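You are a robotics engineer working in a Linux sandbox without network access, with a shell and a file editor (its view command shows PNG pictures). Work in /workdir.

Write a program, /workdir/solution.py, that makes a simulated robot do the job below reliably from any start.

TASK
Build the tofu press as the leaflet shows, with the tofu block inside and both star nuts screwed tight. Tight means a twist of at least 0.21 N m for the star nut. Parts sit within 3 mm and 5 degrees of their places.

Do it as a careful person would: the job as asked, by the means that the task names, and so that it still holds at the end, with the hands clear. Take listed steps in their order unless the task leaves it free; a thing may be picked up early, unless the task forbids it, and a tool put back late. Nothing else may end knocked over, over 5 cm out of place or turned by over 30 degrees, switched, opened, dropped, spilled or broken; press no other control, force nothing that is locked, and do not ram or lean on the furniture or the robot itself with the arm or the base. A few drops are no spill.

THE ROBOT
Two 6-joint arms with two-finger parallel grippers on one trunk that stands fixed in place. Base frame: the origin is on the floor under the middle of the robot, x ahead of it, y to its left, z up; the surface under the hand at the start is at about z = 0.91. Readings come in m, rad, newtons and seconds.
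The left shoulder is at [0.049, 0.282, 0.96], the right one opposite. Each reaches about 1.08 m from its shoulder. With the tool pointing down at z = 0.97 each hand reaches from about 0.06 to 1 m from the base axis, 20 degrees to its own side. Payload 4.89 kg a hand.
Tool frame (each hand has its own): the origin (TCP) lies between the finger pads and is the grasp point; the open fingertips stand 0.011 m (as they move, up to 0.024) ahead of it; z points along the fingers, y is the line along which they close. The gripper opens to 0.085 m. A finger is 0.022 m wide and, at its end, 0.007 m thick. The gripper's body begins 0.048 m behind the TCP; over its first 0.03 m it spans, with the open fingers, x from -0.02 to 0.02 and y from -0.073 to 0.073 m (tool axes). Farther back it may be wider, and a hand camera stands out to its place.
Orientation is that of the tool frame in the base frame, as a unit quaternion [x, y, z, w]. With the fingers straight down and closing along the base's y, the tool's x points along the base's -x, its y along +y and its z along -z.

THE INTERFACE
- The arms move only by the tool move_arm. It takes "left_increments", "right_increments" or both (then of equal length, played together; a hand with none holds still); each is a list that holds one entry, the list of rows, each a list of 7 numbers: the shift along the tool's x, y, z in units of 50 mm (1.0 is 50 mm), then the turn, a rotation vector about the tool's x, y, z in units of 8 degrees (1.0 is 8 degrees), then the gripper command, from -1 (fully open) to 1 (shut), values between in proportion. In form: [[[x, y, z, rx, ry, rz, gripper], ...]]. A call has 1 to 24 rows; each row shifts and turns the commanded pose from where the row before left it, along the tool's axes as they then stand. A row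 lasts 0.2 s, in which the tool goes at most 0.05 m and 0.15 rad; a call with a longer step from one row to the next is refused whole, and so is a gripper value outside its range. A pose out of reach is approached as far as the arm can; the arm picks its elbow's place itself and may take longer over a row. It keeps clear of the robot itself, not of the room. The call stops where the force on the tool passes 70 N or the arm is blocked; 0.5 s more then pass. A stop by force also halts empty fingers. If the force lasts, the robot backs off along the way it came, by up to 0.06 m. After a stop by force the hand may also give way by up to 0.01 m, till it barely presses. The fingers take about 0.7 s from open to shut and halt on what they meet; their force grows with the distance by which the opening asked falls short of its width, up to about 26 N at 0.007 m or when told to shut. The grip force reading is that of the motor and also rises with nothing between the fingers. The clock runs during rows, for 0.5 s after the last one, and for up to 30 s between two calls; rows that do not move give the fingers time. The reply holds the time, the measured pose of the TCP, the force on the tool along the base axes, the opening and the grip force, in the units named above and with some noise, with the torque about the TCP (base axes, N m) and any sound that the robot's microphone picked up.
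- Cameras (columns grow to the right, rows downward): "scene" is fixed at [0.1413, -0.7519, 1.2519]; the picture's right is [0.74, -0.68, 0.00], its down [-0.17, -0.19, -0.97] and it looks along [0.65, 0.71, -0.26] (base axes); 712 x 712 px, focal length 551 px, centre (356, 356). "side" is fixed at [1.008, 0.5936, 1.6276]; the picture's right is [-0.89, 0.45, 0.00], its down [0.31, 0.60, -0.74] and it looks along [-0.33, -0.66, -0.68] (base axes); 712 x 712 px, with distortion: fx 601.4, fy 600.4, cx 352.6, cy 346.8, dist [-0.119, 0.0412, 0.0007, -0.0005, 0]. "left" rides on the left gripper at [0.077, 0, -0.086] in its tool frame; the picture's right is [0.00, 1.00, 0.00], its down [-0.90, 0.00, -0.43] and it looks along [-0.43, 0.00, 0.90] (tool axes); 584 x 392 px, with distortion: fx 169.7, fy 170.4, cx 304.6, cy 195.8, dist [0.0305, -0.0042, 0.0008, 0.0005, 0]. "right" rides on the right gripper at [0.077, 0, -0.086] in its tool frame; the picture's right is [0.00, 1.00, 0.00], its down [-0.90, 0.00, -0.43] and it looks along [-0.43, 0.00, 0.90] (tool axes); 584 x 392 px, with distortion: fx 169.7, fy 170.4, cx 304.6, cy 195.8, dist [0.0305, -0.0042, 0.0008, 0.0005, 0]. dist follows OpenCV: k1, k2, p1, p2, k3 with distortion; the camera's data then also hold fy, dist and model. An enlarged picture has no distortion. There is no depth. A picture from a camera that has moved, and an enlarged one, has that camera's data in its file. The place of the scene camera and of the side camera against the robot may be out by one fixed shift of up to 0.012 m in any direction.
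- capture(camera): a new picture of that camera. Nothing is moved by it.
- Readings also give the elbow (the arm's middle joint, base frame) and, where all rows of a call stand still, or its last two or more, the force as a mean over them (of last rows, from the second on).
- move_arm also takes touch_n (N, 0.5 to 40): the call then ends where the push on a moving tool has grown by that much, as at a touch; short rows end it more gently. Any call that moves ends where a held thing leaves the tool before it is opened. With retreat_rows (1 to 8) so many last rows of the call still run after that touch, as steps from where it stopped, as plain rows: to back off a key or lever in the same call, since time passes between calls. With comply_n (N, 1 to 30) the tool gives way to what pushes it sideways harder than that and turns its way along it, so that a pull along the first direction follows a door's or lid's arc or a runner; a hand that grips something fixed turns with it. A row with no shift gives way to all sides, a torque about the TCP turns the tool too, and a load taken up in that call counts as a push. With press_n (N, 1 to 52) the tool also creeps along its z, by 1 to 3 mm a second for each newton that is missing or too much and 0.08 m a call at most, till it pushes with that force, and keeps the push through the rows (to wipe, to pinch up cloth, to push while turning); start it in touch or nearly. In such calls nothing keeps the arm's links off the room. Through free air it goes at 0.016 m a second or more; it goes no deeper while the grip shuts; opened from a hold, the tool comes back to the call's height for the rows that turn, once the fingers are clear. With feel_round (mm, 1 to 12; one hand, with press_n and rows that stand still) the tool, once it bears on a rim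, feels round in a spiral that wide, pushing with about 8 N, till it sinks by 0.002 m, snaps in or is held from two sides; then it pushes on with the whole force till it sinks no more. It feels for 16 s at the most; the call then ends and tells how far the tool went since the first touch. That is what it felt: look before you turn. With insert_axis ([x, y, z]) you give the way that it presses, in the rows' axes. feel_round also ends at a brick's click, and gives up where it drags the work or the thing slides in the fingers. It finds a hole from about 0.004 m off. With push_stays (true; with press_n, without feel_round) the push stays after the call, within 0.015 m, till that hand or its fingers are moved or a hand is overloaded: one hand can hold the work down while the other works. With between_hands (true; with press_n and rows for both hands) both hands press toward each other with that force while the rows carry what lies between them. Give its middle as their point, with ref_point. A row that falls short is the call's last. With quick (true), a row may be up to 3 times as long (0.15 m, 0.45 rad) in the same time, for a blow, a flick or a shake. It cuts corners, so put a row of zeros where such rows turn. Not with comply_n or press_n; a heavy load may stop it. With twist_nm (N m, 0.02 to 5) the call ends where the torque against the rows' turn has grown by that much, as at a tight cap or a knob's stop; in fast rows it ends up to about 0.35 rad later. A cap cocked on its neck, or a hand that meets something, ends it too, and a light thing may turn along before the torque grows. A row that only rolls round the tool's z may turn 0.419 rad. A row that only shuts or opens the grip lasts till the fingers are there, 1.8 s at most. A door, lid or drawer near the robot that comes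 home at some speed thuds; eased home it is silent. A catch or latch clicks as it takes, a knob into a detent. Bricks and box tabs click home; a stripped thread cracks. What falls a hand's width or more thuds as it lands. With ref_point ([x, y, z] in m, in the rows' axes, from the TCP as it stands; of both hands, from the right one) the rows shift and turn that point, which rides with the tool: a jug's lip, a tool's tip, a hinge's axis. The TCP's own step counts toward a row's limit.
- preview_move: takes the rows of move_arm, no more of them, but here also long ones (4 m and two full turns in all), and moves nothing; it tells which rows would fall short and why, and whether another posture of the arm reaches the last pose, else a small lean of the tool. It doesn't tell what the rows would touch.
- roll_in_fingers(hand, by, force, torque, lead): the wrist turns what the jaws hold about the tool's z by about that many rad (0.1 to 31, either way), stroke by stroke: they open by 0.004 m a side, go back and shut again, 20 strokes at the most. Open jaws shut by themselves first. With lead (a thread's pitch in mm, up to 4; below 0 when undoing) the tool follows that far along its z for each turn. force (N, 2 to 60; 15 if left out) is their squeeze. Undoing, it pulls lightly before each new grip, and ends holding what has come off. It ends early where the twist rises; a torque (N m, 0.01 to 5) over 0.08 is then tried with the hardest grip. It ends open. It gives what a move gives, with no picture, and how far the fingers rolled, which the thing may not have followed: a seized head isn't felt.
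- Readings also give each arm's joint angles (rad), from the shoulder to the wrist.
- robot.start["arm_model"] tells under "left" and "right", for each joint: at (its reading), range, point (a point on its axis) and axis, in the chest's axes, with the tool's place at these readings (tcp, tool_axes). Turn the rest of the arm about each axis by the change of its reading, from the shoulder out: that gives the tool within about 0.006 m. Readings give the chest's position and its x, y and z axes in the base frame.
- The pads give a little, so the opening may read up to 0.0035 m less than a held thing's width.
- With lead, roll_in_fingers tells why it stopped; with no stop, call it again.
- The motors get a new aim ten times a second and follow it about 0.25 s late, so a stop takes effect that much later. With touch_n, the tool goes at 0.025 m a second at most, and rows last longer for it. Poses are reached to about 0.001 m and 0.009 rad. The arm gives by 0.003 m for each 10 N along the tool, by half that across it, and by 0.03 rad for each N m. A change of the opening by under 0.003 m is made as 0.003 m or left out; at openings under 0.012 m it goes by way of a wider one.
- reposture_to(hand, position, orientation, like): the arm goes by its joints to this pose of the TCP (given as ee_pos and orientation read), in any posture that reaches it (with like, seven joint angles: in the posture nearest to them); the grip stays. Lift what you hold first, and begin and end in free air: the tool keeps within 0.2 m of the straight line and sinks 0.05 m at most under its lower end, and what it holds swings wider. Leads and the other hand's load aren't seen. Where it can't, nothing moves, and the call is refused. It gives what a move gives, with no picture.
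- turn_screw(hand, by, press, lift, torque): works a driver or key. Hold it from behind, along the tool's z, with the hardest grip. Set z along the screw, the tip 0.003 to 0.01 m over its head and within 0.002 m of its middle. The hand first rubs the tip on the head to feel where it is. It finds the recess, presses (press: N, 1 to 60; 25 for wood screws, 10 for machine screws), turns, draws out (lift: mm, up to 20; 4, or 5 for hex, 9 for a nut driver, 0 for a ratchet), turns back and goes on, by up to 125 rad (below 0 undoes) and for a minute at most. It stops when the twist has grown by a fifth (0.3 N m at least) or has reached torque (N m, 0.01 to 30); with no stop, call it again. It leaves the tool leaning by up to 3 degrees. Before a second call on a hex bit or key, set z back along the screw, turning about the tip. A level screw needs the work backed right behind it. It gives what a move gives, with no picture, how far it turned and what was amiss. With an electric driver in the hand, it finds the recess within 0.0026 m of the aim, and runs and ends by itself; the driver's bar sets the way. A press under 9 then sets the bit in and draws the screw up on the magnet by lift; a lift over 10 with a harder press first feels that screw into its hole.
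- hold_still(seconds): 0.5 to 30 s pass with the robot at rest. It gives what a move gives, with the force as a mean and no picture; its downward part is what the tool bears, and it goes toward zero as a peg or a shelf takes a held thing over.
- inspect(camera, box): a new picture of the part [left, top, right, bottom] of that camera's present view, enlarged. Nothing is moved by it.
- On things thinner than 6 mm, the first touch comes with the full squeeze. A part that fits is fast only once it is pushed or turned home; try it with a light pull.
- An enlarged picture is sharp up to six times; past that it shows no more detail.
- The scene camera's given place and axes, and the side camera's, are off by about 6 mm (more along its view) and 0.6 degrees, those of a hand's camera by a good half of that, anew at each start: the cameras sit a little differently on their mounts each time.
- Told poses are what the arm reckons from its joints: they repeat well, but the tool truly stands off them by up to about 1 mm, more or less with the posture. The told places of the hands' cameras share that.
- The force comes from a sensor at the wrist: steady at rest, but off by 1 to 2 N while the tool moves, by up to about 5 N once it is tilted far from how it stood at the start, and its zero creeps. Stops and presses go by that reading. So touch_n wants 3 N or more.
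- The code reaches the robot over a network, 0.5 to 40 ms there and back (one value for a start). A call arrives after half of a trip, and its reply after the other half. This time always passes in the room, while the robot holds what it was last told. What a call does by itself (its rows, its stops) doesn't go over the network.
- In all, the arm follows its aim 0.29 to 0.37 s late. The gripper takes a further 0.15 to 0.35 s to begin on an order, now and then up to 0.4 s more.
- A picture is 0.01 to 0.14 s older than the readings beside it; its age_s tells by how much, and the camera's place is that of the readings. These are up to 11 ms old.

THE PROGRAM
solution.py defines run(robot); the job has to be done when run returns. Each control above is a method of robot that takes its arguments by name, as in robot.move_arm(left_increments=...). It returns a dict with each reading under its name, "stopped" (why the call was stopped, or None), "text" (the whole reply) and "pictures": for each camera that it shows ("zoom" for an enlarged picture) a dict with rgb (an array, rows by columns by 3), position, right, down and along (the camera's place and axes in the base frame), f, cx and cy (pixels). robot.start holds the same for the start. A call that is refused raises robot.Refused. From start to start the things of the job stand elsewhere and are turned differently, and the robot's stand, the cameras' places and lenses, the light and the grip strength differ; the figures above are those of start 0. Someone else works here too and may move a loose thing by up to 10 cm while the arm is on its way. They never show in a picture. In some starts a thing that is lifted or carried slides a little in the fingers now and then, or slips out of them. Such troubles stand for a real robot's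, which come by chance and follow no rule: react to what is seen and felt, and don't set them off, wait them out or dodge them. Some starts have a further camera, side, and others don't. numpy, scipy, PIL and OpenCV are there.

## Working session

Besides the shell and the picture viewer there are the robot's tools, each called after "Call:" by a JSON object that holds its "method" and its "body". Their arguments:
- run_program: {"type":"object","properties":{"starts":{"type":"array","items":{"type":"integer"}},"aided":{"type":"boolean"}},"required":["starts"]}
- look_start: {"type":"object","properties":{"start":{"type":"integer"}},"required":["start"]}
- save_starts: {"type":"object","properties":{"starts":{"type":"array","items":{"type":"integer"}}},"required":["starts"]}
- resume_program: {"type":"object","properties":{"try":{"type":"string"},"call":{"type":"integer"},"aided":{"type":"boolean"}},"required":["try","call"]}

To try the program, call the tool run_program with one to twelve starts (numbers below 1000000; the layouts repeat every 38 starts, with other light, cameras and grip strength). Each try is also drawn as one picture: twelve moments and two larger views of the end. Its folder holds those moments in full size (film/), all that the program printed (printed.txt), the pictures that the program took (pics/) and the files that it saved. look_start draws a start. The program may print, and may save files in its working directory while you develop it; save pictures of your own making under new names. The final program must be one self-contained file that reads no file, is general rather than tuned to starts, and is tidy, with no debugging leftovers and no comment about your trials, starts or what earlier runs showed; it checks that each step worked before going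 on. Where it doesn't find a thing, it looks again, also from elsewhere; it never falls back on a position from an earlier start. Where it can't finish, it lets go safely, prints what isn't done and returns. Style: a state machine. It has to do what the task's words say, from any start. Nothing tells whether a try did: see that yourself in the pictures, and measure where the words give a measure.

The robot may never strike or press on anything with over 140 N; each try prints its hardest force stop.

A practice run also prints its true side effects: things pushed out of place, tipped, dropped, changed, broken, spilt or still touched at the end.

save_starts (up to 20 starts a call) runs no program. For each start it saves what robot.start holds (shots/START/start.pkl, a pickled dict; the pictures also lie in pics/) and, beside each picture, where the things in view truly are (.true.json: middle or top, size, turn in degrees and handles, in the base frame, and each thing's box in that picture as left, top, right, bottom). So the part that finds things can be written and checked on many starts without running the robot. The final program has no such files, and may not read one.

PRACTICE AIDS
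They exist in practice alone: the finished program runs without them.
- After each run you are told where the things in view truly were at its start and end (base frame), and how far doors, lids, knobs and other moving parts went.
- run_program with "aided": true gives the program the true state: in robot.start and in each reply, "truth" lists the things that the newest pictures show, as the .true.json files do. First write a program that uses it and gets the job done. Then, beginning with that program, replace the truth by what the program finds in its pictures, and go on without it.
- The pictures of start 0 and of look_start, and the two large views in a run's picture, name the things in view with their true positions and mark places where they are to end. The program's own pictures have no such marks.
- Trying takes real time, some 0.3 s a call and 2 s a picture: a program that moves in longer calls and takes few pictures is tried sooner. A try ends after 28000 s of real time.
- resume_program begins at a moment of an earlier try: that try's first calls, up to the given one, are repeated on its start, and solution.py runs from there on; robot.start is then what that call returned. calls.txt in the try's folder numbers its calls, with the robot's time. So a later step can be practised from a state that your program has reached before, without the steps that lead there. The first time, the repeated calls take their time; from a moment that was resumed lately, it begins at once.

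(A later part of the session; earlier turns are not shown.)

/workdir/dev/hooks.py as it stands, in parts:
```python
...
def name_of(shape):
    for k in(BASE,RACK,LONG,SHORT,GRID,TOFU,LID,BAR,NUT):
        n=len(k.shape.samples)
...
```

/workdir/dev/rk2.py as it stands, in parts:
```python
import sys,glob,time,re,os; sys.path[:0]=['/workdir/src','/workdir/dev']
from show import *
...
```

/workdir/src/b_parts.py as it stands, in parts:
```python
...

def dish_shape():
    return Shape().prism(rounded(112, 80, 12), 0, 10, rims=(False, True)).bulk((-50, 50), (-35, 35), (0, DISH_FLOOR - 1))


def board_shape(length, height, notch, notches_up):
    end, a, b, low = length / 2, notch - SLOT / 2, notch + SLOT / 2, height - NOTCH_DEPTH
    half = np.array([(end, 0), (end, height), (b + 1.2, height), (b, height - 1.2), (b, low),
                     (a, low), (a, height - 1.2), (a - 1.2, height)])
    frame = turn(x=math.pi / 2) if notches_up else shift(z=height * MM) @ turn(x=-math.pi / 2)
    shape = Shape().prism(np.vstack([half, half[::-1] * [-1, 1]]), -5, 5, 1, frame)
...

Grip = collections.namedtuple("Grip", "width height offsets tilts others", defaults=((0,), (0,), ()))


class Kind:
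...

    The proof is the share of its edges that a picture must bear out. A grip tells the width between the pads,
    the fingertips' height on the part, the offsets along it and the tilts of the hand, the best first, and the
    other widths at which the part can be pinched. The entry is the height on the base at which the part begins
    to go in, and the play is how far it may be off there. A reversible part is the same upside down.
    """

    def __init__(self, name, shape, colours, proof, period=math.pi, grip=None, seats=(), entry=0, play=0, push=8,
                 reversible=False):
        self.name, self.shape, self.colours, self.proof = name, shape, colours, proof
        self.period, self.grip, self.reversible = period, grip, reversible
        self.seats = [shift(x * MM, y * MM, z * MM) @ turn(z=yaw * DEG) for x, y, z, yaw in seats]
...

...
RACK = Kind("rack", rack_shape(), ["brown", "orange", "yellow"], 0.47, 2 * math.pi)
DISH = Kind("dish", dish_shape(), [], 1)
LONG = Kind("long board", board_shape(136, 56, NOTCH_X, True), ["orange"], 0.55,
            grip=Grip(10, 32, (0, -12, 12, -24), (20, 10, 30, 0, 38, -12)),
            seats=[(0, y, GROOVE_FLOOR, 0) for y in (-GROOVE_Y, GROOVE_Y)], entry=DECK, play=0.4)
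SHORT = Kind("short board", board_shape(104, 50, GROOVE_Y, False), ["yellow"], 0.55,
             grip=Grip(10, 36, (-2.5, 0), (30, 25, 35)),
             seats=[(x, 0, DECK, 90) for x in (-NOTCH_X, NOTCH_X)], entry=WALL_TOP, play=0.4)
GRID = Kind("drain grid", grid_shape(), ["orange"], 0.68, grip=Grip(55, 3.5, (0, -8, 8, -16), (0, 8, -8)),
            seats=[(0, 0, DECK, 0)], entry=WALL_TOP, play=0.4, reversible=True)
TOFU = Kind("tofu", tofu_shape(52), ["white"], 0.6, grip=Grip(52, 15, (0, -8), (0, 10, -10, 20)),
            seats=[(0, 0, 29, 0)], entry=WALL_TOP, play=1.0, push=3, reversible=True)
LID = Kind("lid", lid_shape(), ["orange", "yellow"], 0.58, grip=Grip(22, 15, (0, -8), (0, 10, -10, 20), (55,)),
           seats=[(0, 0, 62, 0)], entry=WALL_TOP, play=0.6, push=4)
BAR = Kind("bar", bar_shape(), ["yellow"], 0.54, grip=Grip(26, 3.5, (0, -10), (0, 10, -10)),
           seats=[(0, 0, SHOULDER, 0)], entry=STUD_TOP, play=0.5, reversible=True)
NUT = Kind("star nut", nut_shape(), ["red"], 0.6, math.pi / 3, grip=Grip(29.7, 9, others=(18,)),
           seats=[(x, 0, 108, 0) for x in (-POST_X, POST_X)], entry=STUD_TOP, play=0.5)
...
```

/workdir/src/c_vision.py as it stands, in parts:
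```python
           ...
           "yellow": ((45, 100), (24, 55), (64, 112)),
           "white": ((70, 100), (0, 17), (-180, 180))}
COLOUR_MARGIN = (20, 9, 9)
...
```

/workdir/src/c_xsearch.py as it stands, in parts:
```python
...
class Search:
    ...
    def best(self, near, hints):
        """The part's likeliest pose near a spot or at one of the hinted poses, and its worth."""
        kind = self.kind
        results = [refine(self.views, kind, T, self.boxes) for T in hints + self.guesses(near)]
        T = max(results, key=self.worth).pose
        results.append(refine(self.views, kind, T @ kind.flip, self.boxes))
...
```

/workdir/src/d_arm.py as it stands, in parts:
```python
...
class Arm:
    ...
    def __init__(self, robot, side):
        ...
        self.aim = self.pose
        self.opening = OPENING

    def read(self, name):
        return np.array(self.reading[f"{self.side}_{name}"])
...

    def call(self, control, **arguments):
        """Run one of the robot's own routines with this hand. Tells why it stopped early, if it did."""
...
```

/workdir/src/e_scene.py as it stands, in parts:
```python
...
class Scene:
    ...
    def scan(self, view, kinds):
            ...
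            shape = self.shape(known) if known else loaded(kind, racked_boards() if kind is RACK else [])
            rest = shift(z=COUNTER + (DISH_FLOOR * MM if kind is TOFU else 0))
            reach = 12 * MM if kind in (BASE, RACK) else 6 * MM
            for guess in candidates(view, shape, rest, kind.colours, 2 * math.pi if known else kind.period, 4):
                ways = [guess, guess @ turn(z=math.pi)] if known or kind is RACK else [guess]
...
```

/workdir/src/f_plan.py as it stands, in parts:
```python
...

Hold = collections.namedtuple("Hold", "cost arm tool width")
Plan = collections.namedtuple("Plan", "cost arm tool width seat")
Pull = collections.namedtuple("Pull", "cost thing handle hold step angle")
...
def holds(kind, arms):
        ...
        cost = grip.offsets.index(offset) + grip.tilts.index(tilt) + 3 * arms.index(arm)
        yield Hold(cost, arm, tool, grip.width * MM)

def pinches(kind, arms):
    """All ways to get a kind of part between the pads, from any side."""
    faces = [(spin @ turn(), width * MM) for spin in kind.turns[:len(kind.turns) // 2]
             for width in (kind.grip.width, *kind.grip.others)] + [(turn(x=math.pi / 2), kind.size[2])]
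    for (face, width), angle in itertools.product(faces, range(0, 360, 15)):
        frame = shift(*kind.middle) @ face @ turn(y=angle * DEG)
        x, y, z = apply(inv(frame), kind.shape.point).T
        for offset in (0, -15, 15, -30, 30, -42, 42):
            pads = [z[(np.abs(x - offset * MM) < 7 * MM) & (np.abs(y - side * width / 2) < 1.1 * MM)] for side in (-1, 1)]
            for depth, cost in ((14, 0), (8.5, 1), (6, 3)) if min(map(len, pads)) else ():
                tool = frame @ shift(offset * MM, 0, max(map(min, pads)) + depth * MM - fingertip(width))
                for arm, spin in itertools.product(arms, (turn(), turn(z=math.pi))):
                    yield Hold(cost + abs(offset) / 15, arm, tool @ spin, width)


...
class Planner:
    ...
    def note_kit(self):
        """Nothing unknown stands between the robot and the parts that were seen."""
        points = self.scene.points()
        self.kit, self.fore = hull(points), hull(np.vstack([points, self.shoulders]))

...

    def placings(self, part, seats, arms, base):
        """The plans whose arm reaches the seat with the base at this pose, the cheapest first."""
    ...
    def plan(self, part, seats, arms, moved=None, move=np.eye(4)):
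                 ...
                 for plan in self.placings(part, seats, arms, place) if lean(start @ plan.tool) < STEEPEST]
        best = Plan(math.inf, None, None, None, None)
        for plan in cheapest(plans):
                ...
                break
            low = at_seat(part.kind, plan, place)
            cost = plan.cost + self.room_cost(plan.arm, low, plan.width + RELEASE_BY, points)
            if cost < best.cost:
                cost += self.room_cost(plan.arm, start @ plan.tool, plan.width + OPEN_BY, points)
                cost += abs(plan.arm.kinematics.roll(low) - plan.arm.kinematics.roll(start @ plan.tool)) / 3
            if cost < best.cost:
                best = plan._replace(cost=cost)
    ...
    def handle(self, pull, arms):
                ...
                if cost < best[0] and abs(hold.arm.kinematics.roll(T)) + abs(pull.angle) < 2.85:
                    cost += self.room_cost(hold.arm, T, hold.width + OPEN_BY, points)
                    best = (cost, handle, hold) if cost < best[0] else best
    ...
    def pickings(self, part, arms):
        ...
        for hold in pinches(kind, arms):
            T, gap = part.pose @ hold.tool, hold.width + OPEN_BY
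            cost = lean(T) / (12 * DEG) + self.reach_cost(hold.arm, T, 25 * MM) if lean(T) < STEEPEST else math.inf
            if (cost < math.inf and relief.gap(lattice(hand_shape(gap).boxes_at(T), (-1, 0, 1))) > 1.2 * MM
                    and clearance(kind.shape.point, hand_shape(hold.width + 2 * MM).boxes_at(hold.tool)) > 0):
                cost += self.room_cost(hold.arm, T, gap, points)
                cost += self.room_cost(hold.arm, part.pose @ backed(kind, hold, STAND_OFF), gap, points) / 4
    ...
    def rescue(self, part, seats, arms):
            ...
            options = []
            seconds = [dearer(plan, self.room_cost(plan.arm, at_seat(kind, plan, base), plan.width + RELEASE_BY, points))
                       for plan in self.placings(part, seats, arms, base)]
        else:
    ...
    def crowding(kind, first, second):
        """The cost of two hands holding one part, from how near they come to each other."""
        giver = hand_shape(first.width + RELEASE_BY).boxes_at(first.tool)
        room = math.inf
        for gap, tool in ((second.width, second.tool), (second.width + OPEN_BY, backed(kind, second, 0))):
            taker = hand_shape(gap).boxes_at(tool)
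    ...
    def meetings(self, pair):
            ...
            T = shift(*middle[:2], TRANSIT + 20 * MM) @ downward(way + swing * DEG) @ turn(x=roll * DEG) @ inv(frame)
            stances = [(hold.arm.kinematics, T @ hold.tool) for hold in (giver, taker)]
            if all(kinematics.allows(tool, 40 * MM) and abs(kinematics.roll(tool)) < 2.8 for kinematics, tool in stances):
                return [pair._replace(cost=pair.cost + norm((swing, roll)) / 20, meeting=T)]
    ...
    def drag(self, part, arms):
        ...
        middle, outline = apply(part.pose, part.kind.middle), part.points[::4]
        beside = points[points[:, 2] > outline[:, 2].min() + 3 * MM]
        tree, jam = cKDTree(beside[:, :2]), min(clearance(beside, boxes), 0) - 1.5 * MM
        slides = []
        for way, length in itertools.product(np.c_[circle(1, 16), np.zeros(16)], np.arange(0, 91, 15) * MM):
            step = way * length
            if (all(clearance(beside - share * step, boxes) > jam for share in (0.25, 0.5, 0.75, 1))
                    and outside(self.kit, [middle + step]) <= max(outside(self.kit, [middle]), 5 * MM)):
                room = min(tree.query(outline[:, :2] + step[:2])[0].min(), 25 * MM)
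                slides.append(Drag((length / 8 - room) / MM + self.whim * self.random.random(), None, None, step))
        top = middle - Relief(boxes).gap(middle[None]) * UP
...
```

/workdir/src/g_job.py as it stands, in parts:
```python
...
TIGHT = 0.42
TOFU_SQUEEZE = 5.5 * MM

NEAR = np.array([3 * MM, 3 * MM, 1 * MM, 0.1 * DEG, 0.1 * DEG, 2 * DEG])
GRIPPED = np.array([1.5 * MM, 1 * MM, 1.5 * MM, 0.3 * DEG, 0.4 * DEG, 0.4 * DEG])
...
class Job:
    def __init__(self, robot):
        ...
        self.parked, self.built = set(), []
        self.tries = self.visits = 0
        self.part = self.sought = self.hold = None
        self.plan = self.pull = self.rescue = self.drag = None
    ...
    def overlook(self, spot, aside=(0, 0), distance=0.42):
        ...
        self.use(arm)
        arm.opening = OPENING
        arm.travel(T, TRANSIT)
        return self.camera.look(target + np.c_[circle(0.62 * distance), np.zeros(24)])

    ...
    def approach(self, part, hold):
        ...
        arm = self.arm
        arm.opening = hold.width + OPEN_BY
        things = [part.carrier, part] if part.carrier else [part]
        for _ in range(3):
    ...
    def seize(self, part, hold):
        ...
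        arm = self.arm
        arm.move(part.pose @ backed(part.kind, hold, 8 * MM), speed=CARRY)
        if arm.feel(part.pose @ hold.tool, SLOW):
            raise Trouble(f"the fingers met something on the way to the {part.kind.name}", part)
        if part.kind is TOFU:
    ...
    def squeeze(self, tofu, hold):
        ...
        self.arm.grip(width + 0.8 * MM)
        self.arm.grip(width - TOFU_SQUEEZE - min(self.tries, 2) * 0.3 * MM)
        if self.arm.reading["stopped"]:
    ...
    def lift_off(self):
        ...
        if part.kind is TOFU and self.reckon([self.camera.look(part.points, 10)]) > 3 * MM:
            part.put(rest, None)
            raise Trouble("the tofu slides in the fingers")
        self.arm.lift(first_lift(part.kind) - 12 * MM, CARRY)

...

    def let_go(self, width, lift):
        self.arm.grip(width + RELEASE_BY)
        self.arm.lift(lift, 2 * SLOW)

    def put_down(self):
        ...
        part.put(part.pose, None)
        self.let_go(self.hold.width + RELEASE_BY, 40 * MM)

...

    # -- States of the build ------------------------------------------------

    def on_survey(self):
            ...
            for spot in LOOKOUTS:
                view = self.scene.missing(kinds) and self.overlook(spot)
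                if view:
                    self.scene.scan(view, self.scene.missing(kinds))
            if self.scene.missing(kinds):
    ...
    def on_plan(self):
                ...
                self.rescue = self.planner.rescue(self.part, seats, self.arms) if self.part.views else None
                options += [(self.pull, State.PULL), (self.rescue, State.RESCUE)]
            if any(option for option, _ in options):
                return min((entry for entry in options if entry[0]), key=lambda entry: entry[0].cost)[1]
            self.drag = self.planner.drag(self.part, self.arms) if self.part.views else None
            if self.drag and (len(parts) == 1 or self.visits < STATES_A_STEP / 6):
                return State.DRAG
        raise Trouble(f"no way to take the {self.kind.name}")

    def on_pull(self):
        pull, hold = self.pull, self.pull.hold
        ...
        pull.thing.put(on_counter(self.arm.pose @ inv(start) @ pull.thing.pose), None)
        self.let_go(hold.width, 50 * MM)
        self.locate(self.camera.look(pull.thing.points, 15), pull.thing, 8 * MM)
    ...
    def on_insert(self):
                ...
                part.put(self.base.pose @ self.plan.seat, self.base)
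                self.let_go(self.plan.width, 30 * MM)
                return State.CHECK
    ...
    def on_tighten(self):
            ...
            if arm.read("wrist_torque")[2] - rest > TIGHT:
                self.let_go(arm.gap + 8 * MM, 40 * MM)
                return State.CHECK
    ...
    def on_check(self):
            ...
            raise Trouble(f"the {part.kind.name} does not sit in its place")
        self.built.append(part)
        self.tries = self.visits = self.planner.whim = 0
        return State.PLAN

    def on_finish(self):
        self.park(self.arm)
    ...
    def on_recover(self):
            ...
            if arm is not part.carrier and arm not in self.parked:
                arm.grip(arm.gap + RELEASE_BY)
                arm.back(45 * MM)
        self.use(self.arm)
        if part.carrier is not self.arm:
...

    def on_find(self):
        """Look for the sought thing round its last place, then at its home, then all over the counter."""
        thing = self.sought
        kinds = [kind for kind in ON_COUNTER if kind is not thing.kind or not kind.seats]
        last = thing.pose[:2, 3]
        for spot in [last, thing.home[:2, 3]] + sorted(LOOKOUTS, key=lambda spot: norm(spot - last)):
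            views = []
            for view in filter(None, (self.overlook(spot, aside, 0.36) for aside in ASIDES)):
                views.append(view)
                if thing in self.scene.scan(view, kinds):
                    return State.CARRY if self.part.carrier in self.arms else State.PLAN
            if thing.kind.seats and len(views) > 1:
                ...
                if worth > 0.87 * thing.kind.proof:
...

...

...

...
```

View /workdir/viz/m.png

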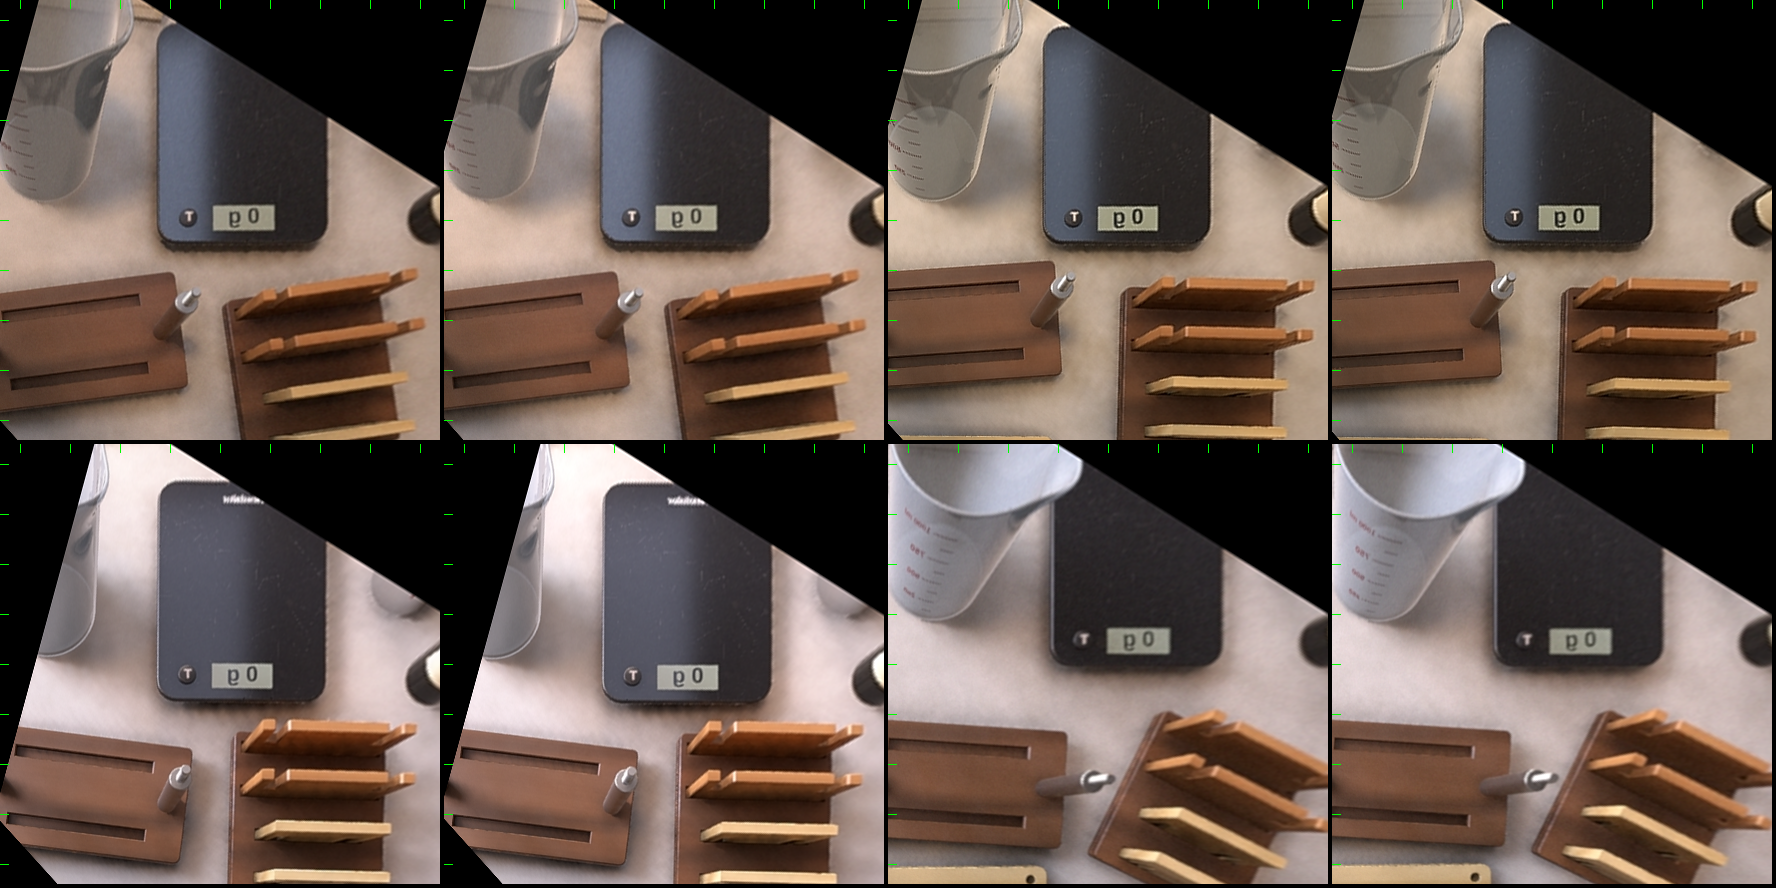

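```bash
cd /workdir; python - <<'EOF'
import sys; sys.path.insert(0,'/workdir/dev')
from sub import sub
sub('src/b_parts.py',
'''def dish_shape():
    return Shape().prism(rounded(112, 80, 12), 0, 10, rims=(False, True)).bulk((-50, 50), (-35, 35), (0, DISH_FLOOR - 1))
''','''def dish_shape():
    shape = Shape().prism(rounded(112, 80, 12), 0, 10, rims=(False, True))
    return shape.bulk((-50, 50), (-35, 35), (0, DISH_FLOOR - 1))


def scale_shape():
    shape = Shape().prism(rounded(220, 168, 18), 4, 18)
    return shape.bulk((-109, 109), (-72, 72), (0, 17.4)).bulk((-98, 98), (-83, 83), (0, 17.4))
''',
'''Grip = collections.namedtuple("Grip", "width height offsets tilts others", defaults=((0,), (0,), ()))
''','''Grip = collections.namedtuple("Grip", "width height offsets tilts", defaults=((0,), (0,)))
Faces = collections.namedtuple("Faces", "frame width room", defaults=(math.inf,))


def notch_faces(length, notch, height):
    """A board's ears and its middle, as pinched with a finger in a notch."""
    inner, outer, room = notch - SLOT / 2, notch + SLOT / 2, SLOT - 7.4
    spans = [(outer, length / 2), (-length / 2, -outer)] + [(-inner, inner)] * (inner < 40)
    return [Faces(shift((a + b) / 2 * MM, 0, height * MM) @ turn(z=math.pi / 2), b - a, room) for a, b in spans]


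def nut_faces():
    """A nut's lobes and its boss, as pinched from each side."""
    return [Faces(shift(z=z * MM) @ turn(z=(angle + 60 * k) * DEG), width)
            for z, angle, width in ((16, 30, 33), (5, 0, 18), (5, 30, 18)) for k in range(3)]
''',
'''    the fingertips' height on the part, the offsets along it and the tilts of the hand, the best first, and the
    other widths at which the part can be pinched. The entry is the height on the base at which the part begins
    to go in, and the play is how far it may be off there. A reversible part is the same upside down.
''','''    the fingertips' height on the part, the offsets along it and the tilts of the hand, the best first. Other
    faces by which it can be pinched lie across the y of their frame, with so much room for the fingers to open.
    The entry is the height on the base at which the part begins to go in, and the play is how far it may be off
    there. A reversible part is the same upside down.
''',
'''                 reversible=False):''','''                 reversible=False, faces=()):''',
'''        self.period, self.grip, self.reversible = period, grip, reversible''','''        self.period, self.grip, self.reversible, self.faces = period, grip, reversible, list(faces)''',
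'''DISH = Kind("dish", dish_shape(), [], 1)
''','''DISH = Kind("dish", dish_shape(), [], 1)
SCALE = Kind("scale", scale_shape(), ["dark"], 0.5)
''',
'''(20, 10, 30, 0, 38, -12)),
''','''(20, 10, 30, 0, 38, -12)), faces=notch_faces(136, NOTCH_X, 48),
''',
'''(30, 25, 35)),
''','''(30, 25, 35)), faces=notch_faces(104, GROOVE_Y, 8),
''',
'''(0, 10, -10, 20), (55,)),
           seats=[(0, 0, 62, 0)], entry=WALL_TOP, play=0.6, push=4)''','''(0, 10, -10, 20)),
           faces=[Faces(shift(z=5 * MM), 55)], seats=[(0, 0, 62, 0)], entry=WALL_TOP, play=0.6, push=4)''',
'''grip=Grip(29.7, 9, others=(18,)),''','''grip=Grip(29.7, 9), faces=nut_faces(),''')
sub('src/c_vision.py','''           "white": ((70, 100), (0, 17), (-180, 180))}''','''           "white": ((70, 100), (0, 17), (-180, 180)),
           "dark": ((0, 35), (0, 16), (-180, 180))}''')
sub('src/f_plan.py',
'''Hold = collections.namedtuple("Hold", "cost arm tool width")
Plan = collections.namedtuple("Plan", "cost arm tool width seat")''','''Hold = collections.namedtuple("Hold", "cost arm tool width opening")
Plan = collections.namedtuple("Plan", "cost arm tool width opening seat")''',
'''        yield Hold(cost, arm, tool, grip.width * MM)''','''        yield Hold(cost, arm, tool, grip.width * MM, grip.width * MM + OPEN_BY)''',
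'''    faces = [(spin @ turn(), width * MM) for spin in kind.turns[:len(kind.turns) // 2]
             for width in (kind.grip.width, *kind.grip.others)] + [(turn(x=math.pi / 2), kind.size[2])]
    for (face, width), angle in itertools.product(faces, range(0, 360, 15)):
        frame = shift(*kind.middle) @ face @ turn(y=angle * DEG)
        x, y, z = apply(inv(frame), kind.shape.point).T
        for offset in (0, -15, 15, -30, 30, -42, 42):
            pads = [z[(np.abs(x - offset * MM) < 7 * MM) & (np.abs(y - side * width / 2) < 1.1 * MM)] for side in (-1, 1)]
            for depth, cost in ((14, 0), (8.5, 1), (6, 3)) if min(map(len, pads)) else ():
                tool = frame @ shift(offset * MM, 0, max(map(min, pads)) + depth * MM - fingertip(width))
                for arm, spin in itertools.product(arms, (turn(), turn(z=math.pi))):
                    yield Hold(cost + abs(offset) / 15, arm, tool @ spin, width)
''','''    middle = shift(*kind.middle)
    plain = [Faces(middle @ spin, kind.grip.width) for spin in kind.turns[:len(kind.turns) // 2]]
    plain.append(Faces(middle @ turn(x=math.pi / 2), kind.size[2] / MM))
    for faces, angle in itertools.product(plain + kind.faces, range(0, 360, 15)):
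        frame, width, room = faces.frame @ turn(y=angle * DEG), faces.width * MM, min(faces.room * MM, OPEN_BY)
        x, y, z = apply(inv(frame), kind.shape.point).T
        for offset in np.array([0, -15, 15, -30, 30, -42, 42]) * MM:
            pads = [z[(np.abs(x - offset) < 7 * MM) & (np.abs(y - side * width / 2) < 1.1 * MM)] for side in (-1, 1)]
            for depth, cost in ((14, 0), (8.5, 1), (6, 3)) if min(map(len, pads)) else ():
                tool = frame @ shift(offset, 0, max(map(min, pads)) + depth * MM - fingertip(width))
                cost += abs(offset) / (15 * MM) + (OPEN_BY - room) / (1.5 * MM)
                if clearance(kind.shape.point, hand_shape(width + 3 * MM).boxes_at(tool)) > 0.6 * MM:
                    for arm, spin in itertools.product(arms, (turn(), turn(z=math.pi))):
                        yield Hold(cost, arm, tool @ spin, width, width + room)
''',
'''        points = self.scene.points()
        self.kit''','''        points = np.vstack([part.points for part in self.scene.parts if part.kind is not SCALE])
        self.kit''',
'''        best = Plan(math.inf, None, None, None, None)''','''        best = Plan(math.inf, *[None] * 5)''',
'''start @ plan.tool, plan.width + OPEN_BY, points)''','''start @ plan.tool, plan.opening, points)''',
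'''                    cost += self.room_cost(hold.arm, T, hold.width + OPEN_BY, points)''','''                    cost += self.room_cost(hold.arm, T, hold.opening, points)''',
'''            T, gap = part.pose @ hold.tool, hold.width + OPEN_BY''','''            T, gap = part.pose @ hold.tool, hold.opening''',
'''            if (cost < math.inf and relief.gap(lattice(hand_shape(gap).boxes_at(T), (-1, 0, 1))) > 1.2 * MM
                    and clearance(kind.shape.point, hand_shape(hold.width + 2 * MM).boxes_at(hold.tool)) > 0):
''','''            if cost < math.inf and relief.gap(lattice(hand_shape(gap).boxes_at(T), (-1, 0, 1))) > 1.2 * MM:
''',
'''            seconds = [dearer(plan, self.room_cost(plan.arm, at_seat(kind, plan, base), plan.width + RELEASE_BY, points))
                       for plan in self.placings(part, seats, arms, base)]''','''            seconds = [dearer(plan, self.seat_cost(kind, plan, base, points))
                       for plan in self.placings(part, seats, arms, base)]''',
'''            low = at_seat(part.kind, plan, place)
            cost = plan.cost + self.room_cost(plan.arm, low, plan.width + RELEASE_BY, points)
            if cost < best.cost:
                cost += self.room_cost(plan.arm, start @ plan.tool, plan.opening, points)
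                cost += abs(plan.arm.kinematics.roll(low) - plan.arm.kinematics.roll(start @ plan.tool)) / 3
''','''            cost = plan.cost + self.seat_cost(part.kind, plan, place, points)
            if cost < best.cost:
                rolls = [plan.arm.kinematics.roll(T) for T in (start @ plan.tool, at_seat(part.kind, plan, place))]
                cost += self.room_cost(plan.arm, start @ plan.tool, plan.opening, points) + np.ptp(rolls) / 3
''',
'''    def placings(self, part, seats, arms, base):''','''    def seat_cost(self, kind, plan, base, points):
        return self.room_cost(plan.arm, at_seat(kind, plan, base), plan.width + RELEASE_BY, points)

    def placings(self, part, seats, arms, base):''',
'''        giver = hand_shape(first.width + RELEASE_BY).boxes_at(first.tool)''','''        giver = hand_shape((first.width + first.opening) / 2).boxes_at(first.tool)''',
'''(second.width + OPEN_BY, backed(kind, second, 0))''','''(second.opening, backed(kind, second, 0))''',
'''            stances = [(hold.arm.kinematics, T @ hold.tool) for hold in (giver, taker)]
            if all(kinematics.allows(tool, 40 * MM) and abs(kinematics.roll(tool)) < 2.8 for kinematics, tool in stances):''',
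'''            stances = [(hold.arm.kinematics, T @ hold.tool) for hold in (giver, taker)]
            if all(joints.allows(tool, 40 * MM) and abs(joints.roll(tool)) < 2.8 for joints, tool in stances):''',
'''        beside = points[points[:, 2] > outline[:, 2].min() + 3 * MM]
        tree, jam = cKDTree(beside[:, :2]), min(clearance(beside, boxes), 0) - 1.5 * MM
''','''        beside = points[points[:, 2] > outline[:, 2].min() + 3 * MM]
        tree, relief = cKDTree(beside[:, :2]), Relief(self.scene.boxes(part))
        jam = min(relief.gap(outline), 0) - 2 * MM
''',
'''            if (all(clearance(beside - share * step, boxes) > jam for share in (0.25, 0.5, 0.75, 1))''',
'''            if (all(relief.gap(outline + share * step) > jam for share in (0.25, 0.5, 0.75, 1))''',
'''slides.append(Drag((length / 8 - room) / MM + self.whim * self.random.random(), None, None, step))''',
'''slides.append(Drag((length / 8 - room) / MM + 3 * self.whim * self.random.random(), None, None, step))''')
sub('src/d_arm.py','''        self.opening = OPENING

    def read''','''        self.opening = self.widest = OPENING

    def read''',
'''    def call(self, control, **arguments):''','''    def release(self, by):
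        """Open the fingers by so much, or as far as they have room."""
        self.grip(min(self.gap + by, self.widest))

    def call(self, control, **arguments):''')
sub('src/e_scene.py','''            rest = shift(z=COUNTER + (DISH_FLOOR * MM if kind is TOFU else 0))
            reach = 12 * MM if kind in (BASE, RACK) else 6 * MM
''','''            rest = shift(z=COUNTER + (DISH_FLOOR * MM if kind is TOFU else 0))
            reach = 6 * MM if kind.seats else 12 * MM
''')
sub('src/g_job.py',
'''TOFU_SQUEEZE = 5.5 * MM
''','''TOFU_SQUEEZE = 5.5 * MM
SURE, LIKELY, STRAY = 0.6, 0.5, 0.14
''',
'''        self.tries = self.visits = 0
        self.part''','''        self.tries = self.visits = self.balks = 0
        self.squash = TOFU_SQUEEZE
        self.part''',
'''        arm.opening = OPENING
        arm.travel(T, TRANSIT)
        return''','''        arm.opening = arm.widest = OPENING
        arm.travel(T, TRANSIT)
        return''',
'''        arm.opening = hold.width + OPEN_BY
        things''','''        arm.opening = arm.widest = hold.opening
        things''',
'''        arm.move(part.pose @ backed(part.kind, hold, 8 * MM), speed=CARRY)
        if arm.feel(part.pose @ hold.tool, SLOW):
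            raise''','''        ready = part.pose @ backed(part.kind, hold, 8 * MM)
        arm.move(ready, speed=CARRY)
        if hold.opening < hold.width + RELEASE_BY:
            arm.settle(ready, np.array([[0, 0, fingertip(hold.width)]]), 0.5 * MM)
        if arm.feel(part.pose @ hold.tool, SLOW):
            self.balks += 1
            raise''',
'''width - TOFU_SQUEEZE - min(self.tries, 2) * 0.3 * MM)''','''width - self.squash)''',
'''            part.put(rest, None)
            raise Trouble("the tofu slides''','''            part.put(rest, None)
            self.squash = min(self.squash + 0.3 * MM, TOFU_SQUEEZE + 0.6 * MM)
            raise Trouble("the tofu slides''',
'''    def let_go(self, width, lift):
        self.arm.grip(width + RELEASE_BY)
''','''    def let_go(self, opening, lift):
        self.arm.grip(opening)
''',
'''        self.let_go(self.hold.width + RELEASE_BY, 40 * MM)''','''        self.let_go(self.hold.opening, 40 * MM)''',
'''        self.let_go(hold.width, 50 * MM)''','''        self.let_go(hold.width + RELEASE_BY, 50 * MM)''',
'''self.let_go(self.plan.width, 30 * MM)''','''self.let_go(self.plan.width + RELEASE_BY, 30 * MM)''',
'''self.let_go(arm.gap + 8 * MM, 40 * MM)''','''self.let_go(arm.gap + 14 * MM, 40 * MM)''',
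'''                view = self.scene.missing(kinds) and self.overlook(spot)
                if view:
                    self.scene.scan(view, self.scene.missing(kinds))''','''                view = self.scene.missing(kinds) and self.overlook(spot, ASIDES[self.tries % 3] if self.tries else (0, 0))
                if view:
                    self.scene.scan(view, self.scene.missing(kinds + [SCALE] * (len(kinds) > 1)))''',
'''                options += [(self.pull, State.PULL), (self.rescue, State.RESCUE)]
            if any(option for option, _ in options):
                return min((entry for entry in options if entry[0]), key=lambda entry: entry[0].cost)[1]
            self.drag = self.planner.drag(self.part, self.arms) if self.part.views else None
            if self.drag and (len(parts) == 1 or self.visits < STATES_A_STEP / 6):
                return State.DRAG
''','''                options += [(self.pull, State.PULL), (self.rescue, State.RESCUE)]
            options = sorted((option.cost, state.value) for option, state in options if option)
            if self.part.views and (not options or self.balks > 1) and (len(parts) == 1 or self.tries < 5):
                self.drag = self.planner.drag(self.part, self.arms)
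                if self.drag:
                    return State.DRAG
            if options:
                return State(options[0][1])
''',
'''        self.built.append(part)
        self.tries = self.visits = self.planner.whim = 0
        return State.PLAN

    def on_finish''','''        return self.tick_off()

    def on_finish''',
'''    # -- States of the build ''','''    def tick_off(self):
        self.built.append(self.part)
        self.tries = self.visits = self.balks = self.planner.whim = 0
        return State.PLAN

    # -- States of the build ''',
'''                arm.grip(arm.gap + RELEASE_BY)
                arm.back(45 * MM)
        self.use''','''                arm.release(RELEASE_BY)
                arm.back(45 * MM)
        self.use''',
'''                arm.grip(arm.gap + RELEASE_BY)
                arm.back(45 * MM)
            self.park''','''                arm.release(RELEASE_BY)
                arm.back(45 * MM)
            self.park''',
'''        taker.opening = hold.width + OPEN_BY''','''        taker.opening = taker.widest = hold.opening''',
'''        giver.grip(giver.gap + OPEN_BY)''','''        giver.release(OPEN_BY)''',
'''        arm.feel(drag.tool @ shift(z=5 * MM), SLOW, 3)''','''        arm.feel(drag.tool @ shift(z=5 * MM), SLOW, min(self.kind.push, TOUCH))''',
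'''        self.sought = self.part
        return State.FIND

    def on_rescue''','''        self.sought, self.balks, self.planner.whim = self.part, 0, self.tries
        self.tries += 1
        return State.FIND

    def on_rescue''')
s=open('/workdir/src/g_job.py').read()
a=s.index('    def on_find(self):'); b=s.index('    def on_drag(self):')
s=s[:a]+'''    def on_find(self):
        """Look for the sought thing round its last place, then at its home, then all over the counter."""
        thing, sightings = self.sought, []
        kinds = [kind for kind in ON_COUNTER if kind is not thing.kind or not kind.seats]
        last = thing.pose[:2, 3]
        for spot in [last, thing.home[:2, 3]] + sorted(LOOKOUTS, key=lambda spot: norm(spot - last)):
            views = []
            for view in filter(None, (self.overlook(spot, aside, 0.36) for aside in ASIDES)):
                views.append(view)
                if thing in self.scene.scan(view, kinds + self.scene.missing([SCALE])):
                    return State.CARRY if self.part.carrier in self.arms else State.PLAN
            if thing.kind.seats and len(views) > 1:
                known = [(other.kind.shape, other.pose) for other in self.scene.others(thing)]
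                hints = [thing.home] + [self.base.pose @ seat for seat in self.free_seats() if thing is self.part]
                T, worth = Search(views, thing.kind, known).best(spot, hints)
                if worth > LIKELY and outside(self.planner.kit, [T[:3, 3]]) < STRAY:
                    sightings.append((worth, T, views))
                    if worth > SURE:
                        return self.found(thing, *sightings[-1])
        self.tries += 3
        if not sightings:
            raise Trouble(f"the {thing.kind.name} was not found", thing)
        return self.found(thing, *max(sightings, key=lambda sighting: sighting[0]))

    def found(self, part, worth, T, views):
        """Note how a part was found: in a seat, at its home, upright on the counter or anyhow."""
        for seat in self.free_seats() if part is self.part and part.kind is not NUT and worth > SURE else []:
            if part.kind.sits(T, self.base.pose @ seat):
                part.put(self.base.pose @ seat, self.base)
                return self.tick_off()
        if part.kind.sits(T, part.home):
            part.put(part.home, part.origin[0])
        elif part.kind.sits(T, on_counter(T)):
            part.put(on_counter(T), None)
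        else:
            part.put(T, None, views)
        return State.PLAN

'''+s[b:]
open('/workdir/src/g_job.py','w').write(s)
sub('src/c_xsearch.py','''        """The part's likeliest pose near a spot or at one of the hinted poses, and its worth."""
        kind = self.kind
        results = [refine(self.views, kind, T, self.boxes) for T in hints + self.guesses(near)]
''','''        """The part's likeliest pose near a spot, at one of the hinted poses or upright anywhere, and its worth."""
        kind = self.kind
        upright = [T for view in self.views
                   for T in candidates(view, kind.shape, shift(z=COUNTER), kind.colours, kind.period, 2)
                   if self.relief.gap(apply(T, self.body + kind.middle)) > -6 * MM]
        results = [refine(self.views, kind, T, self.boxes) for T in hints + upright + self.guesses(near)]
''')
EOF
sed -i 's/for k in(BASE,RACK,LONG/for k in(BASE,RACK,SCALE,LONG/' dev/hooks.py
cat > dev/t.py <<'EOF'
from rk2 import *
t0=time.time(); out=collections.defaultdict(list)
for i,run,v in S:
    if len(out[i])>2: continue
    view,rgb=mk(v); R=[(fit([view],SCALE.shape,g,reach=12*MM)) for g in candidates(view,SCALE.shape,shift(z=COUNTER),['dark'],math.pi,4)]
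    R.sort(key=lambda r:-r.support); rk=rack_truth(i)[:2,3]
    out[i].append(' '.join(f"{'*' if norm(r.pose[:2,3]-rk-[.15,-.16])<.07 else ''}{r.support:.2f}/{r.firm:.2f}/{r.seen:.1f}/{view.tint(SCALE.shape,r.pose,[],['dark']):.1f}"+(str((r.pose[:2,3]*1000).round())+'%.0f'%(heading(r.pose)/DEG) if r.support>.45 else '') for r in R[:2] if r.support>.3))
for i in out: print(i,' | '.join(out[i]))
print(time.time()-t0)
EOF
python dev/t.py; cat dev/tr.py
```

```text
1 *0.63/0.56/0.9/1.0[986.  24.]135 0.44/0.29/0.8/1.0 | *0.62/0.55/0.9/1.0[981.  20.]135 0.45/0.30/0.8/1.0 | 0.45/0.39/0.8/0.8 0.39/0.16/0.7/1.0
19 *0.56/0.49/0.9/0.9[1020.  132.]135 0.47/0.25/0.8/0.6[729. 171.]35 | 0.39/0.38/1.0/0.9 0.35/0.20/1.0/0.9 | 0.51/0.50/1.0/0.6[ 724. -228.]45 0.46/0.32/1.0/0.4[730. 172.]35
23 *0.56/0.46/1.0/1.0[939.  57.]135 0.39/0.29/1.0/1.0 | *0.65/0.57/1.0/1.0[944.  57.]135 0.40/0.29/1.0/1.0 | 0.46/0.35/0.8/0.5[652. 111.]40 0.43/0.26/0.8/0.9
24 *0.61/0.54/0.8/1.0[1022.  -15.]135 0.60/0.39/0.6/1.0[716. 338.]45 | *0.69/0.60/0.8/1.0[1017.  -16.]135 0.59/0.38/0.6/1.0[710. 340.]45 | 0.61/0.51/0.7/1.0[590. 222.]45 0.44/0.25/0.7/1.0
27 0.80/0.75/1.0/1.0[949. -20.]135 0.52/0.28/0.9/0.9[973. -44.]135 | 0.46/0.33/0.9/0.7[ 619. -352.]45 0.35/0.31/0.8/1.0 | 0.73/0.70/1.0/1.0[948. -12.]135 0.49/0.40/0.9/0.9[979. -43.]135
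29 0.61/0.53/0.8/1.0[1020.   51.]134 0.59/0.46/0.7/1.0[697. 103.]46 | 0.64/0.53/0.9/1.0[1016.   56.]135 0.60/0.41/0.7/0.9[701. 106.]47 | 0.50/0.39/0.9/0.9[ 374. -239.]135 0.42/0.33/1.0/0.9
32 *0.55/0.46/1.0/1.0[972.  24.]135 0.40/0.36/1.0/0.5 | *0.53/0.42/1.0/1.0[977.  25.]135 0.43/0.34/0.8/1.0 | 0.42/0.18/0.7/1.0 0.41/0.25/0.7/1.0
34 0.51/0.40/0.7/1.0[917. 481.]45 0.50/0.39/0.7/0.9[701. 266.]45 | *0.56/0.57/0.9/0.7[ 980. -120.]135 0.51/0.43/0.7/0.9[707. 270.]45 | 0.56/0.41/0.8/1.0[603. 167.]45 0.43/0.22/0.9/1.0
35 0.46/0.46/0.8/0.8[730. 107.]50 0.44/0.29/0.9/0.9 | *0.56/0.45/0.9/0.9[1016.   55.]135 0.48/0.26/0.8/0.8[723. 102.]50 | 0.44/0.32/0.9/0.9 0.37/0.28/1.0/0.7
5 *0.64/0.47/0.9/1.0[1021.   61.]135 0.49/0.31/0.8/0.9[731. 120.]33 | 0.43/0.40/1.0/1.0 0.40/0.26/1.0/1.0 | 0.58/0.51/0.8/0.9[ 714. -291.]44 0.49/0.43/1.0/0.5[734. 120.]33
6 0.64/0.59/0.9/1.0[986.  21.]135 0.51/0.47/0.7/0.7[710.  64.]46 | 0.63/0.54/1.0/1.0[981.  21.]135 0.43/0.35/0.8/1.0 | 0.43/0.27/0.7/1.0 0.41/0.19/0.7/1.0
7 0.64/0.57/0.9/1.0[983.  23.]135 0.55/0.39/0.7/1.0[688.  77.]44 | 0.65/0.59/1.0/1.0[979.  24.]135 0.56/0.39/0.7/0.9[686.  77.]45 | 0.39/0.24/0.7/1.0 0.38/0.17/0.7/1.0
13 0.60/0.53/0.9/1.0[1015.   61.]135 0.40/0.38/0.7/0.9 | 0.63/0.54/0.9/1.0[1016.   57.]135 0.40/0.38/0.7/0.9 | 0.45/0.32/0.9/1.0[ 376. -239.]135 0.40/0.28/1.0/1.0
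0 *0.69/0.68/0.7/0.8[1020.  -81.]135 0.58/0.51/0.7/1.0[937. 500.]45 | *0.64/0.65/0.7/0.8[1019.  -81.]135 0.58/0.51/0.7/1.0[932. 497.]45 | 0.46/0.27/0.9/1.0[571. 136.]45 0.45/0.22/0.9/1.0[593. 159.]45
3 *0.63/0.52/0.7/0.9[1018.  -83.]135 0.58/0.50/0.7/1.0[936. 494.]45 | *0.67/0.61/0.7/1.0[1018.  -83.]136 0.58/0.49/0.7/1.0[931. 496.]45 | 0.44/0.26/0.9/1.0 0.43/0.17/0.9/1.0
4 0.65/0.56/0.7/1.0[1053.   17.]135 0.63/0.45/0.6/1.0[710. 336.]45 | 0.65/0.48/0.6/1.0[704. 338.]45 0.65/0.54/0.7/1.0[1052.   22.]135 | 0.51/0.41/1.0/0.9[ 384. -249.]135 0.43/0.34/1.0/0.8
8 0.68/0.62/0.7/1.0[1047.   19.]134 0.56/0.60/1.0/0.6[966. 285.]50 | 0.68/0.60/0.7/1.0[1048.   22.]135 *0.49/0.48/0.7/0.8[1052.   63.]45 | 0.50/0.44/1.0/0.6[ 441. -308.]135 0.50/0.35/0.9/0.8[ 381. -248.]135
9 *0.64/0.61/1.0/0.9[910.  23.]135 0.38/0.28/1.0/0.9 | 0.46/0.40/0.8/0.7[ 447. -454.]135 0.38/0.25/1.0/0.6 | *0.62/0.54/1.0/1.0[909.  21.]135 0.36/0.27/1.0/0.9
48 0.64/0.43/0.6/1.0[714. 341.]45 0.59/0.49/0.8/1.0[1014.  -18.]135 | 0.63/0.56/0.8/1.0[1015.  -15.]134 0.53/0.31/0.8/0.7[715.  25.]47 | 0.50/0.30/0.7/1.0[572. 205.]45 0.47/0.27/0.7/1.0[537. 170.]45
49 *0.61/0.48/1.0/1.0[938.  55.]135 0.47/0.38/0.9/0.2[769. 295.]156 | 0.46/0.29/0.8/1.0[ 578. -521.]135 0.46/0.39/0.7/1.0[ 322. -262.]135 | *0.65/0.56/1.0/1.0[941.  58.]135 0.42/0.28/1.0/1.0
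50 0.55/0.38/0.7/0.9[701. 101.]44 *0.54/0.51/0.9/1.0[989.  86.]135 | 0.54/0.35/0.7/0.8[695. 103.]44 *0.54/0.46/1.0/1.0[978.  91.]135 | 0.37/0.27/1.0/1.0 0.34/0.16/1.0/1.0
51 0.56/0.50/0.8/1.0[1011.   59.]135 0.38/0.34/1.0/0.7 | 0.59/0.53/0.8/1.0[1015.   58.]135 0.38/0.24/1.0/0.6 | 0.51/0.43/0.9/1.0[ 374. -237.]135 0.41/0.26/0.7/0.9
52 0.74/0.67/0.7/1.0[1045.  -48.]135 0.55/0.45/0.7/1.0[941. 512.]45 | 0.74/0.68/0.7/1.0[1049.  -51.]135 0.57/0.47/0.7/1.0[945. 510.]45 | 0.44/0.17/0.8/1.0 0.42/0.17/0.9/1.0
53 *0.77/0.71/0.6/1.0[1055. -119.]134 0.54/0.31/0.9/1.0[773. 305.]135 | *0.70/0.66/0.6/0.9[1054. -118.]135 0.52/0.30/0.9/1.0[772. 301.]135 | 0.51/0.38/0.7/1.0[ 496. -498.]135 0.41/0.28/0.9/1.0
54 0.66/0.54/1.0/0.8[945. -16.]135 0.44/0.40/0.9/0.7 | *0.69/0.54/1.0/0.8[946. -14.]135 0.43/0.38/0.9/0.8 | 0.47/0.38/0.8/1.0[ 461. -464.]135 0.42/0.30/0.9/0.7
55 *0.66/0.67/0.8/0.9[ 982. -119.]135 0.55/0.47/0.7/1.0[915. 479.]45 | *0.70/0.70/0.8/0.9[ 982. -117.]135 0.56/0.48/0.7/1.0[916. 483.]45 | 0.57/0.45/0.8/1.0[603. 171.]45 0.40/0.15/0.9/1.0
56 0.61/0.42/0.6/1.0[703. 343.]46 *0.60/0.56/0.7/1.0[1054.   26.]136 | 0.62/0.53/0.7/1.0[1050.   21.]135 0.61/0.42/0.5/1.0[704. 339.]45 | 0.44/0.33/0.8/0.9 0.42/0.20/0.7/1.0
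57 *0.60/0.47/0.9/0.9[1017.  127.]135 0.48/0.27/0.8/0.3[725. 168.]34 | *0.55/0.47/0.9/0.9[1019.  125.]135 *0.42/0.37/1.0/0.6 | 0.43/0.38/1.0/0.7 0.43/0.33/1.0/0.8
58 0.67/0.68/0.7/0.6[1016.  -85.]135 0.58/0.47/0.7/1.0[935. 497.]45 | 0.69/0.69/0.7/0.6[1017.  -84.]135 0.60/0.51/0.7/1.0[932. 496.]45 | 0.65/0.57/0.8/1.0[612. 178.]45 0.51/0.30/0.9/1.0[592. 158.]45
59 *0.58/0.48/0.7/0.9[1057.   94.]135 0.45/0.42/1.0/0.6 | *0.56/0.43/0.7/0.9[1053.   90.]135 0.46/0.43/1.0/0.5[793. 133.]47 | 0.41/0.30/1.0/0.8 0.39/0.36/1.0/0.5
68.06263971328735
"""tr.py [n...] : offline test of the rescue planner on dropped parts."""
import sys,time,glob,os; sys.path[:0]=['/workdir/src','/workdir/dev']
from x3a import *
from pt import *
KINDS={k.name:k for k in (BASE,RACK,LONG,SHORT,GRID,TOFU,LID,BAR,NUT)}
def desc(h,P): 
    T=P@h.tool; tip=apply(h.tool,[0,0,fingertip(h.width)])/MM
    return f"{h.arm.side[0]} w{h.width/MM:.0f} tip{tip.round().astype(int).tolist()} lean{lean(T)/DEG:.0f} c{h.cost:.1f}"
def build(n,run,d):
    i=int(run.split('start')[1]); sc,pl,arms=setup(i); kind=KINDS[d['kind']]; homes={k.name:[p.pose for p in sc.parts if p.kind is k] for k in KINDS.values()}
    sc.parts=[Part(KINDS[k],T) for k,T in d['parts']]
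    for k in (TOFU,LID):
        if k is not kind and not sc.first(k): sc.parts.append(Part(k,homes[k.name][0]))
    part=Part(kind,min(homes[kind.name],key=lambda T:min([-norm((p.pose-T)[:3,3]) for p in sc.parts if p.kind is kind]+[0]))); part.put(pickle.load(open(f'/workdir/viz/pose{n}.pkl','rb')),None); sc.parts.append(part)
    base=sc.first(BASE); seats=[s for s in kind.seats if not any(p.kind is kind and norm((p.pose-base.pose@s)[:3,3])<.01 for p in sc.parts)]
    return sc,pl,arms,part,seats
if __name__=='__main__':
  want=[int(a) for a in sys.argv[2:]]
  for n,(run,d,V,t) in enumerate(c for c in cases() if c[3]):
    if want and n not in want or not want and n%2!=int(sys.argv[1]) or not os.path.exists(f'/workdir/viz/pose{n}.pkl'): continue
    sc,pl,arms,part,seats=build(n,run,d); t0=time.time()
    p=pl.plan(part,seats,arms); out='direct '+desc(p,part.pose) if p else ''
    if not p or p.cost>12:
        r=pl.rescue(part,seats,arms)
        out+=f" | {len(pl.pickings(part,arms))} picks, "+('NONE' if not r else f"{r.cost:.1f} first {desc(r.first,part.pose)}"+(f" second {desc(r.second,r.meeting)} giver lean {lean(r.meeting@r.first.tool)/DEG:.0f}" if r.second else ' set down'))
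        if not r:
            g=pl.drag(part,arms); out+=f" drag {g.arm.side[0]} {(g.step/MM).round()} lean {lean(g.tool)/DEG:.0f}" if g else ' no drag'
    print(n,part.kind.name[:5],t['tilt'],out,f'{time.time()-t0:.0f}s',flush=True)
```

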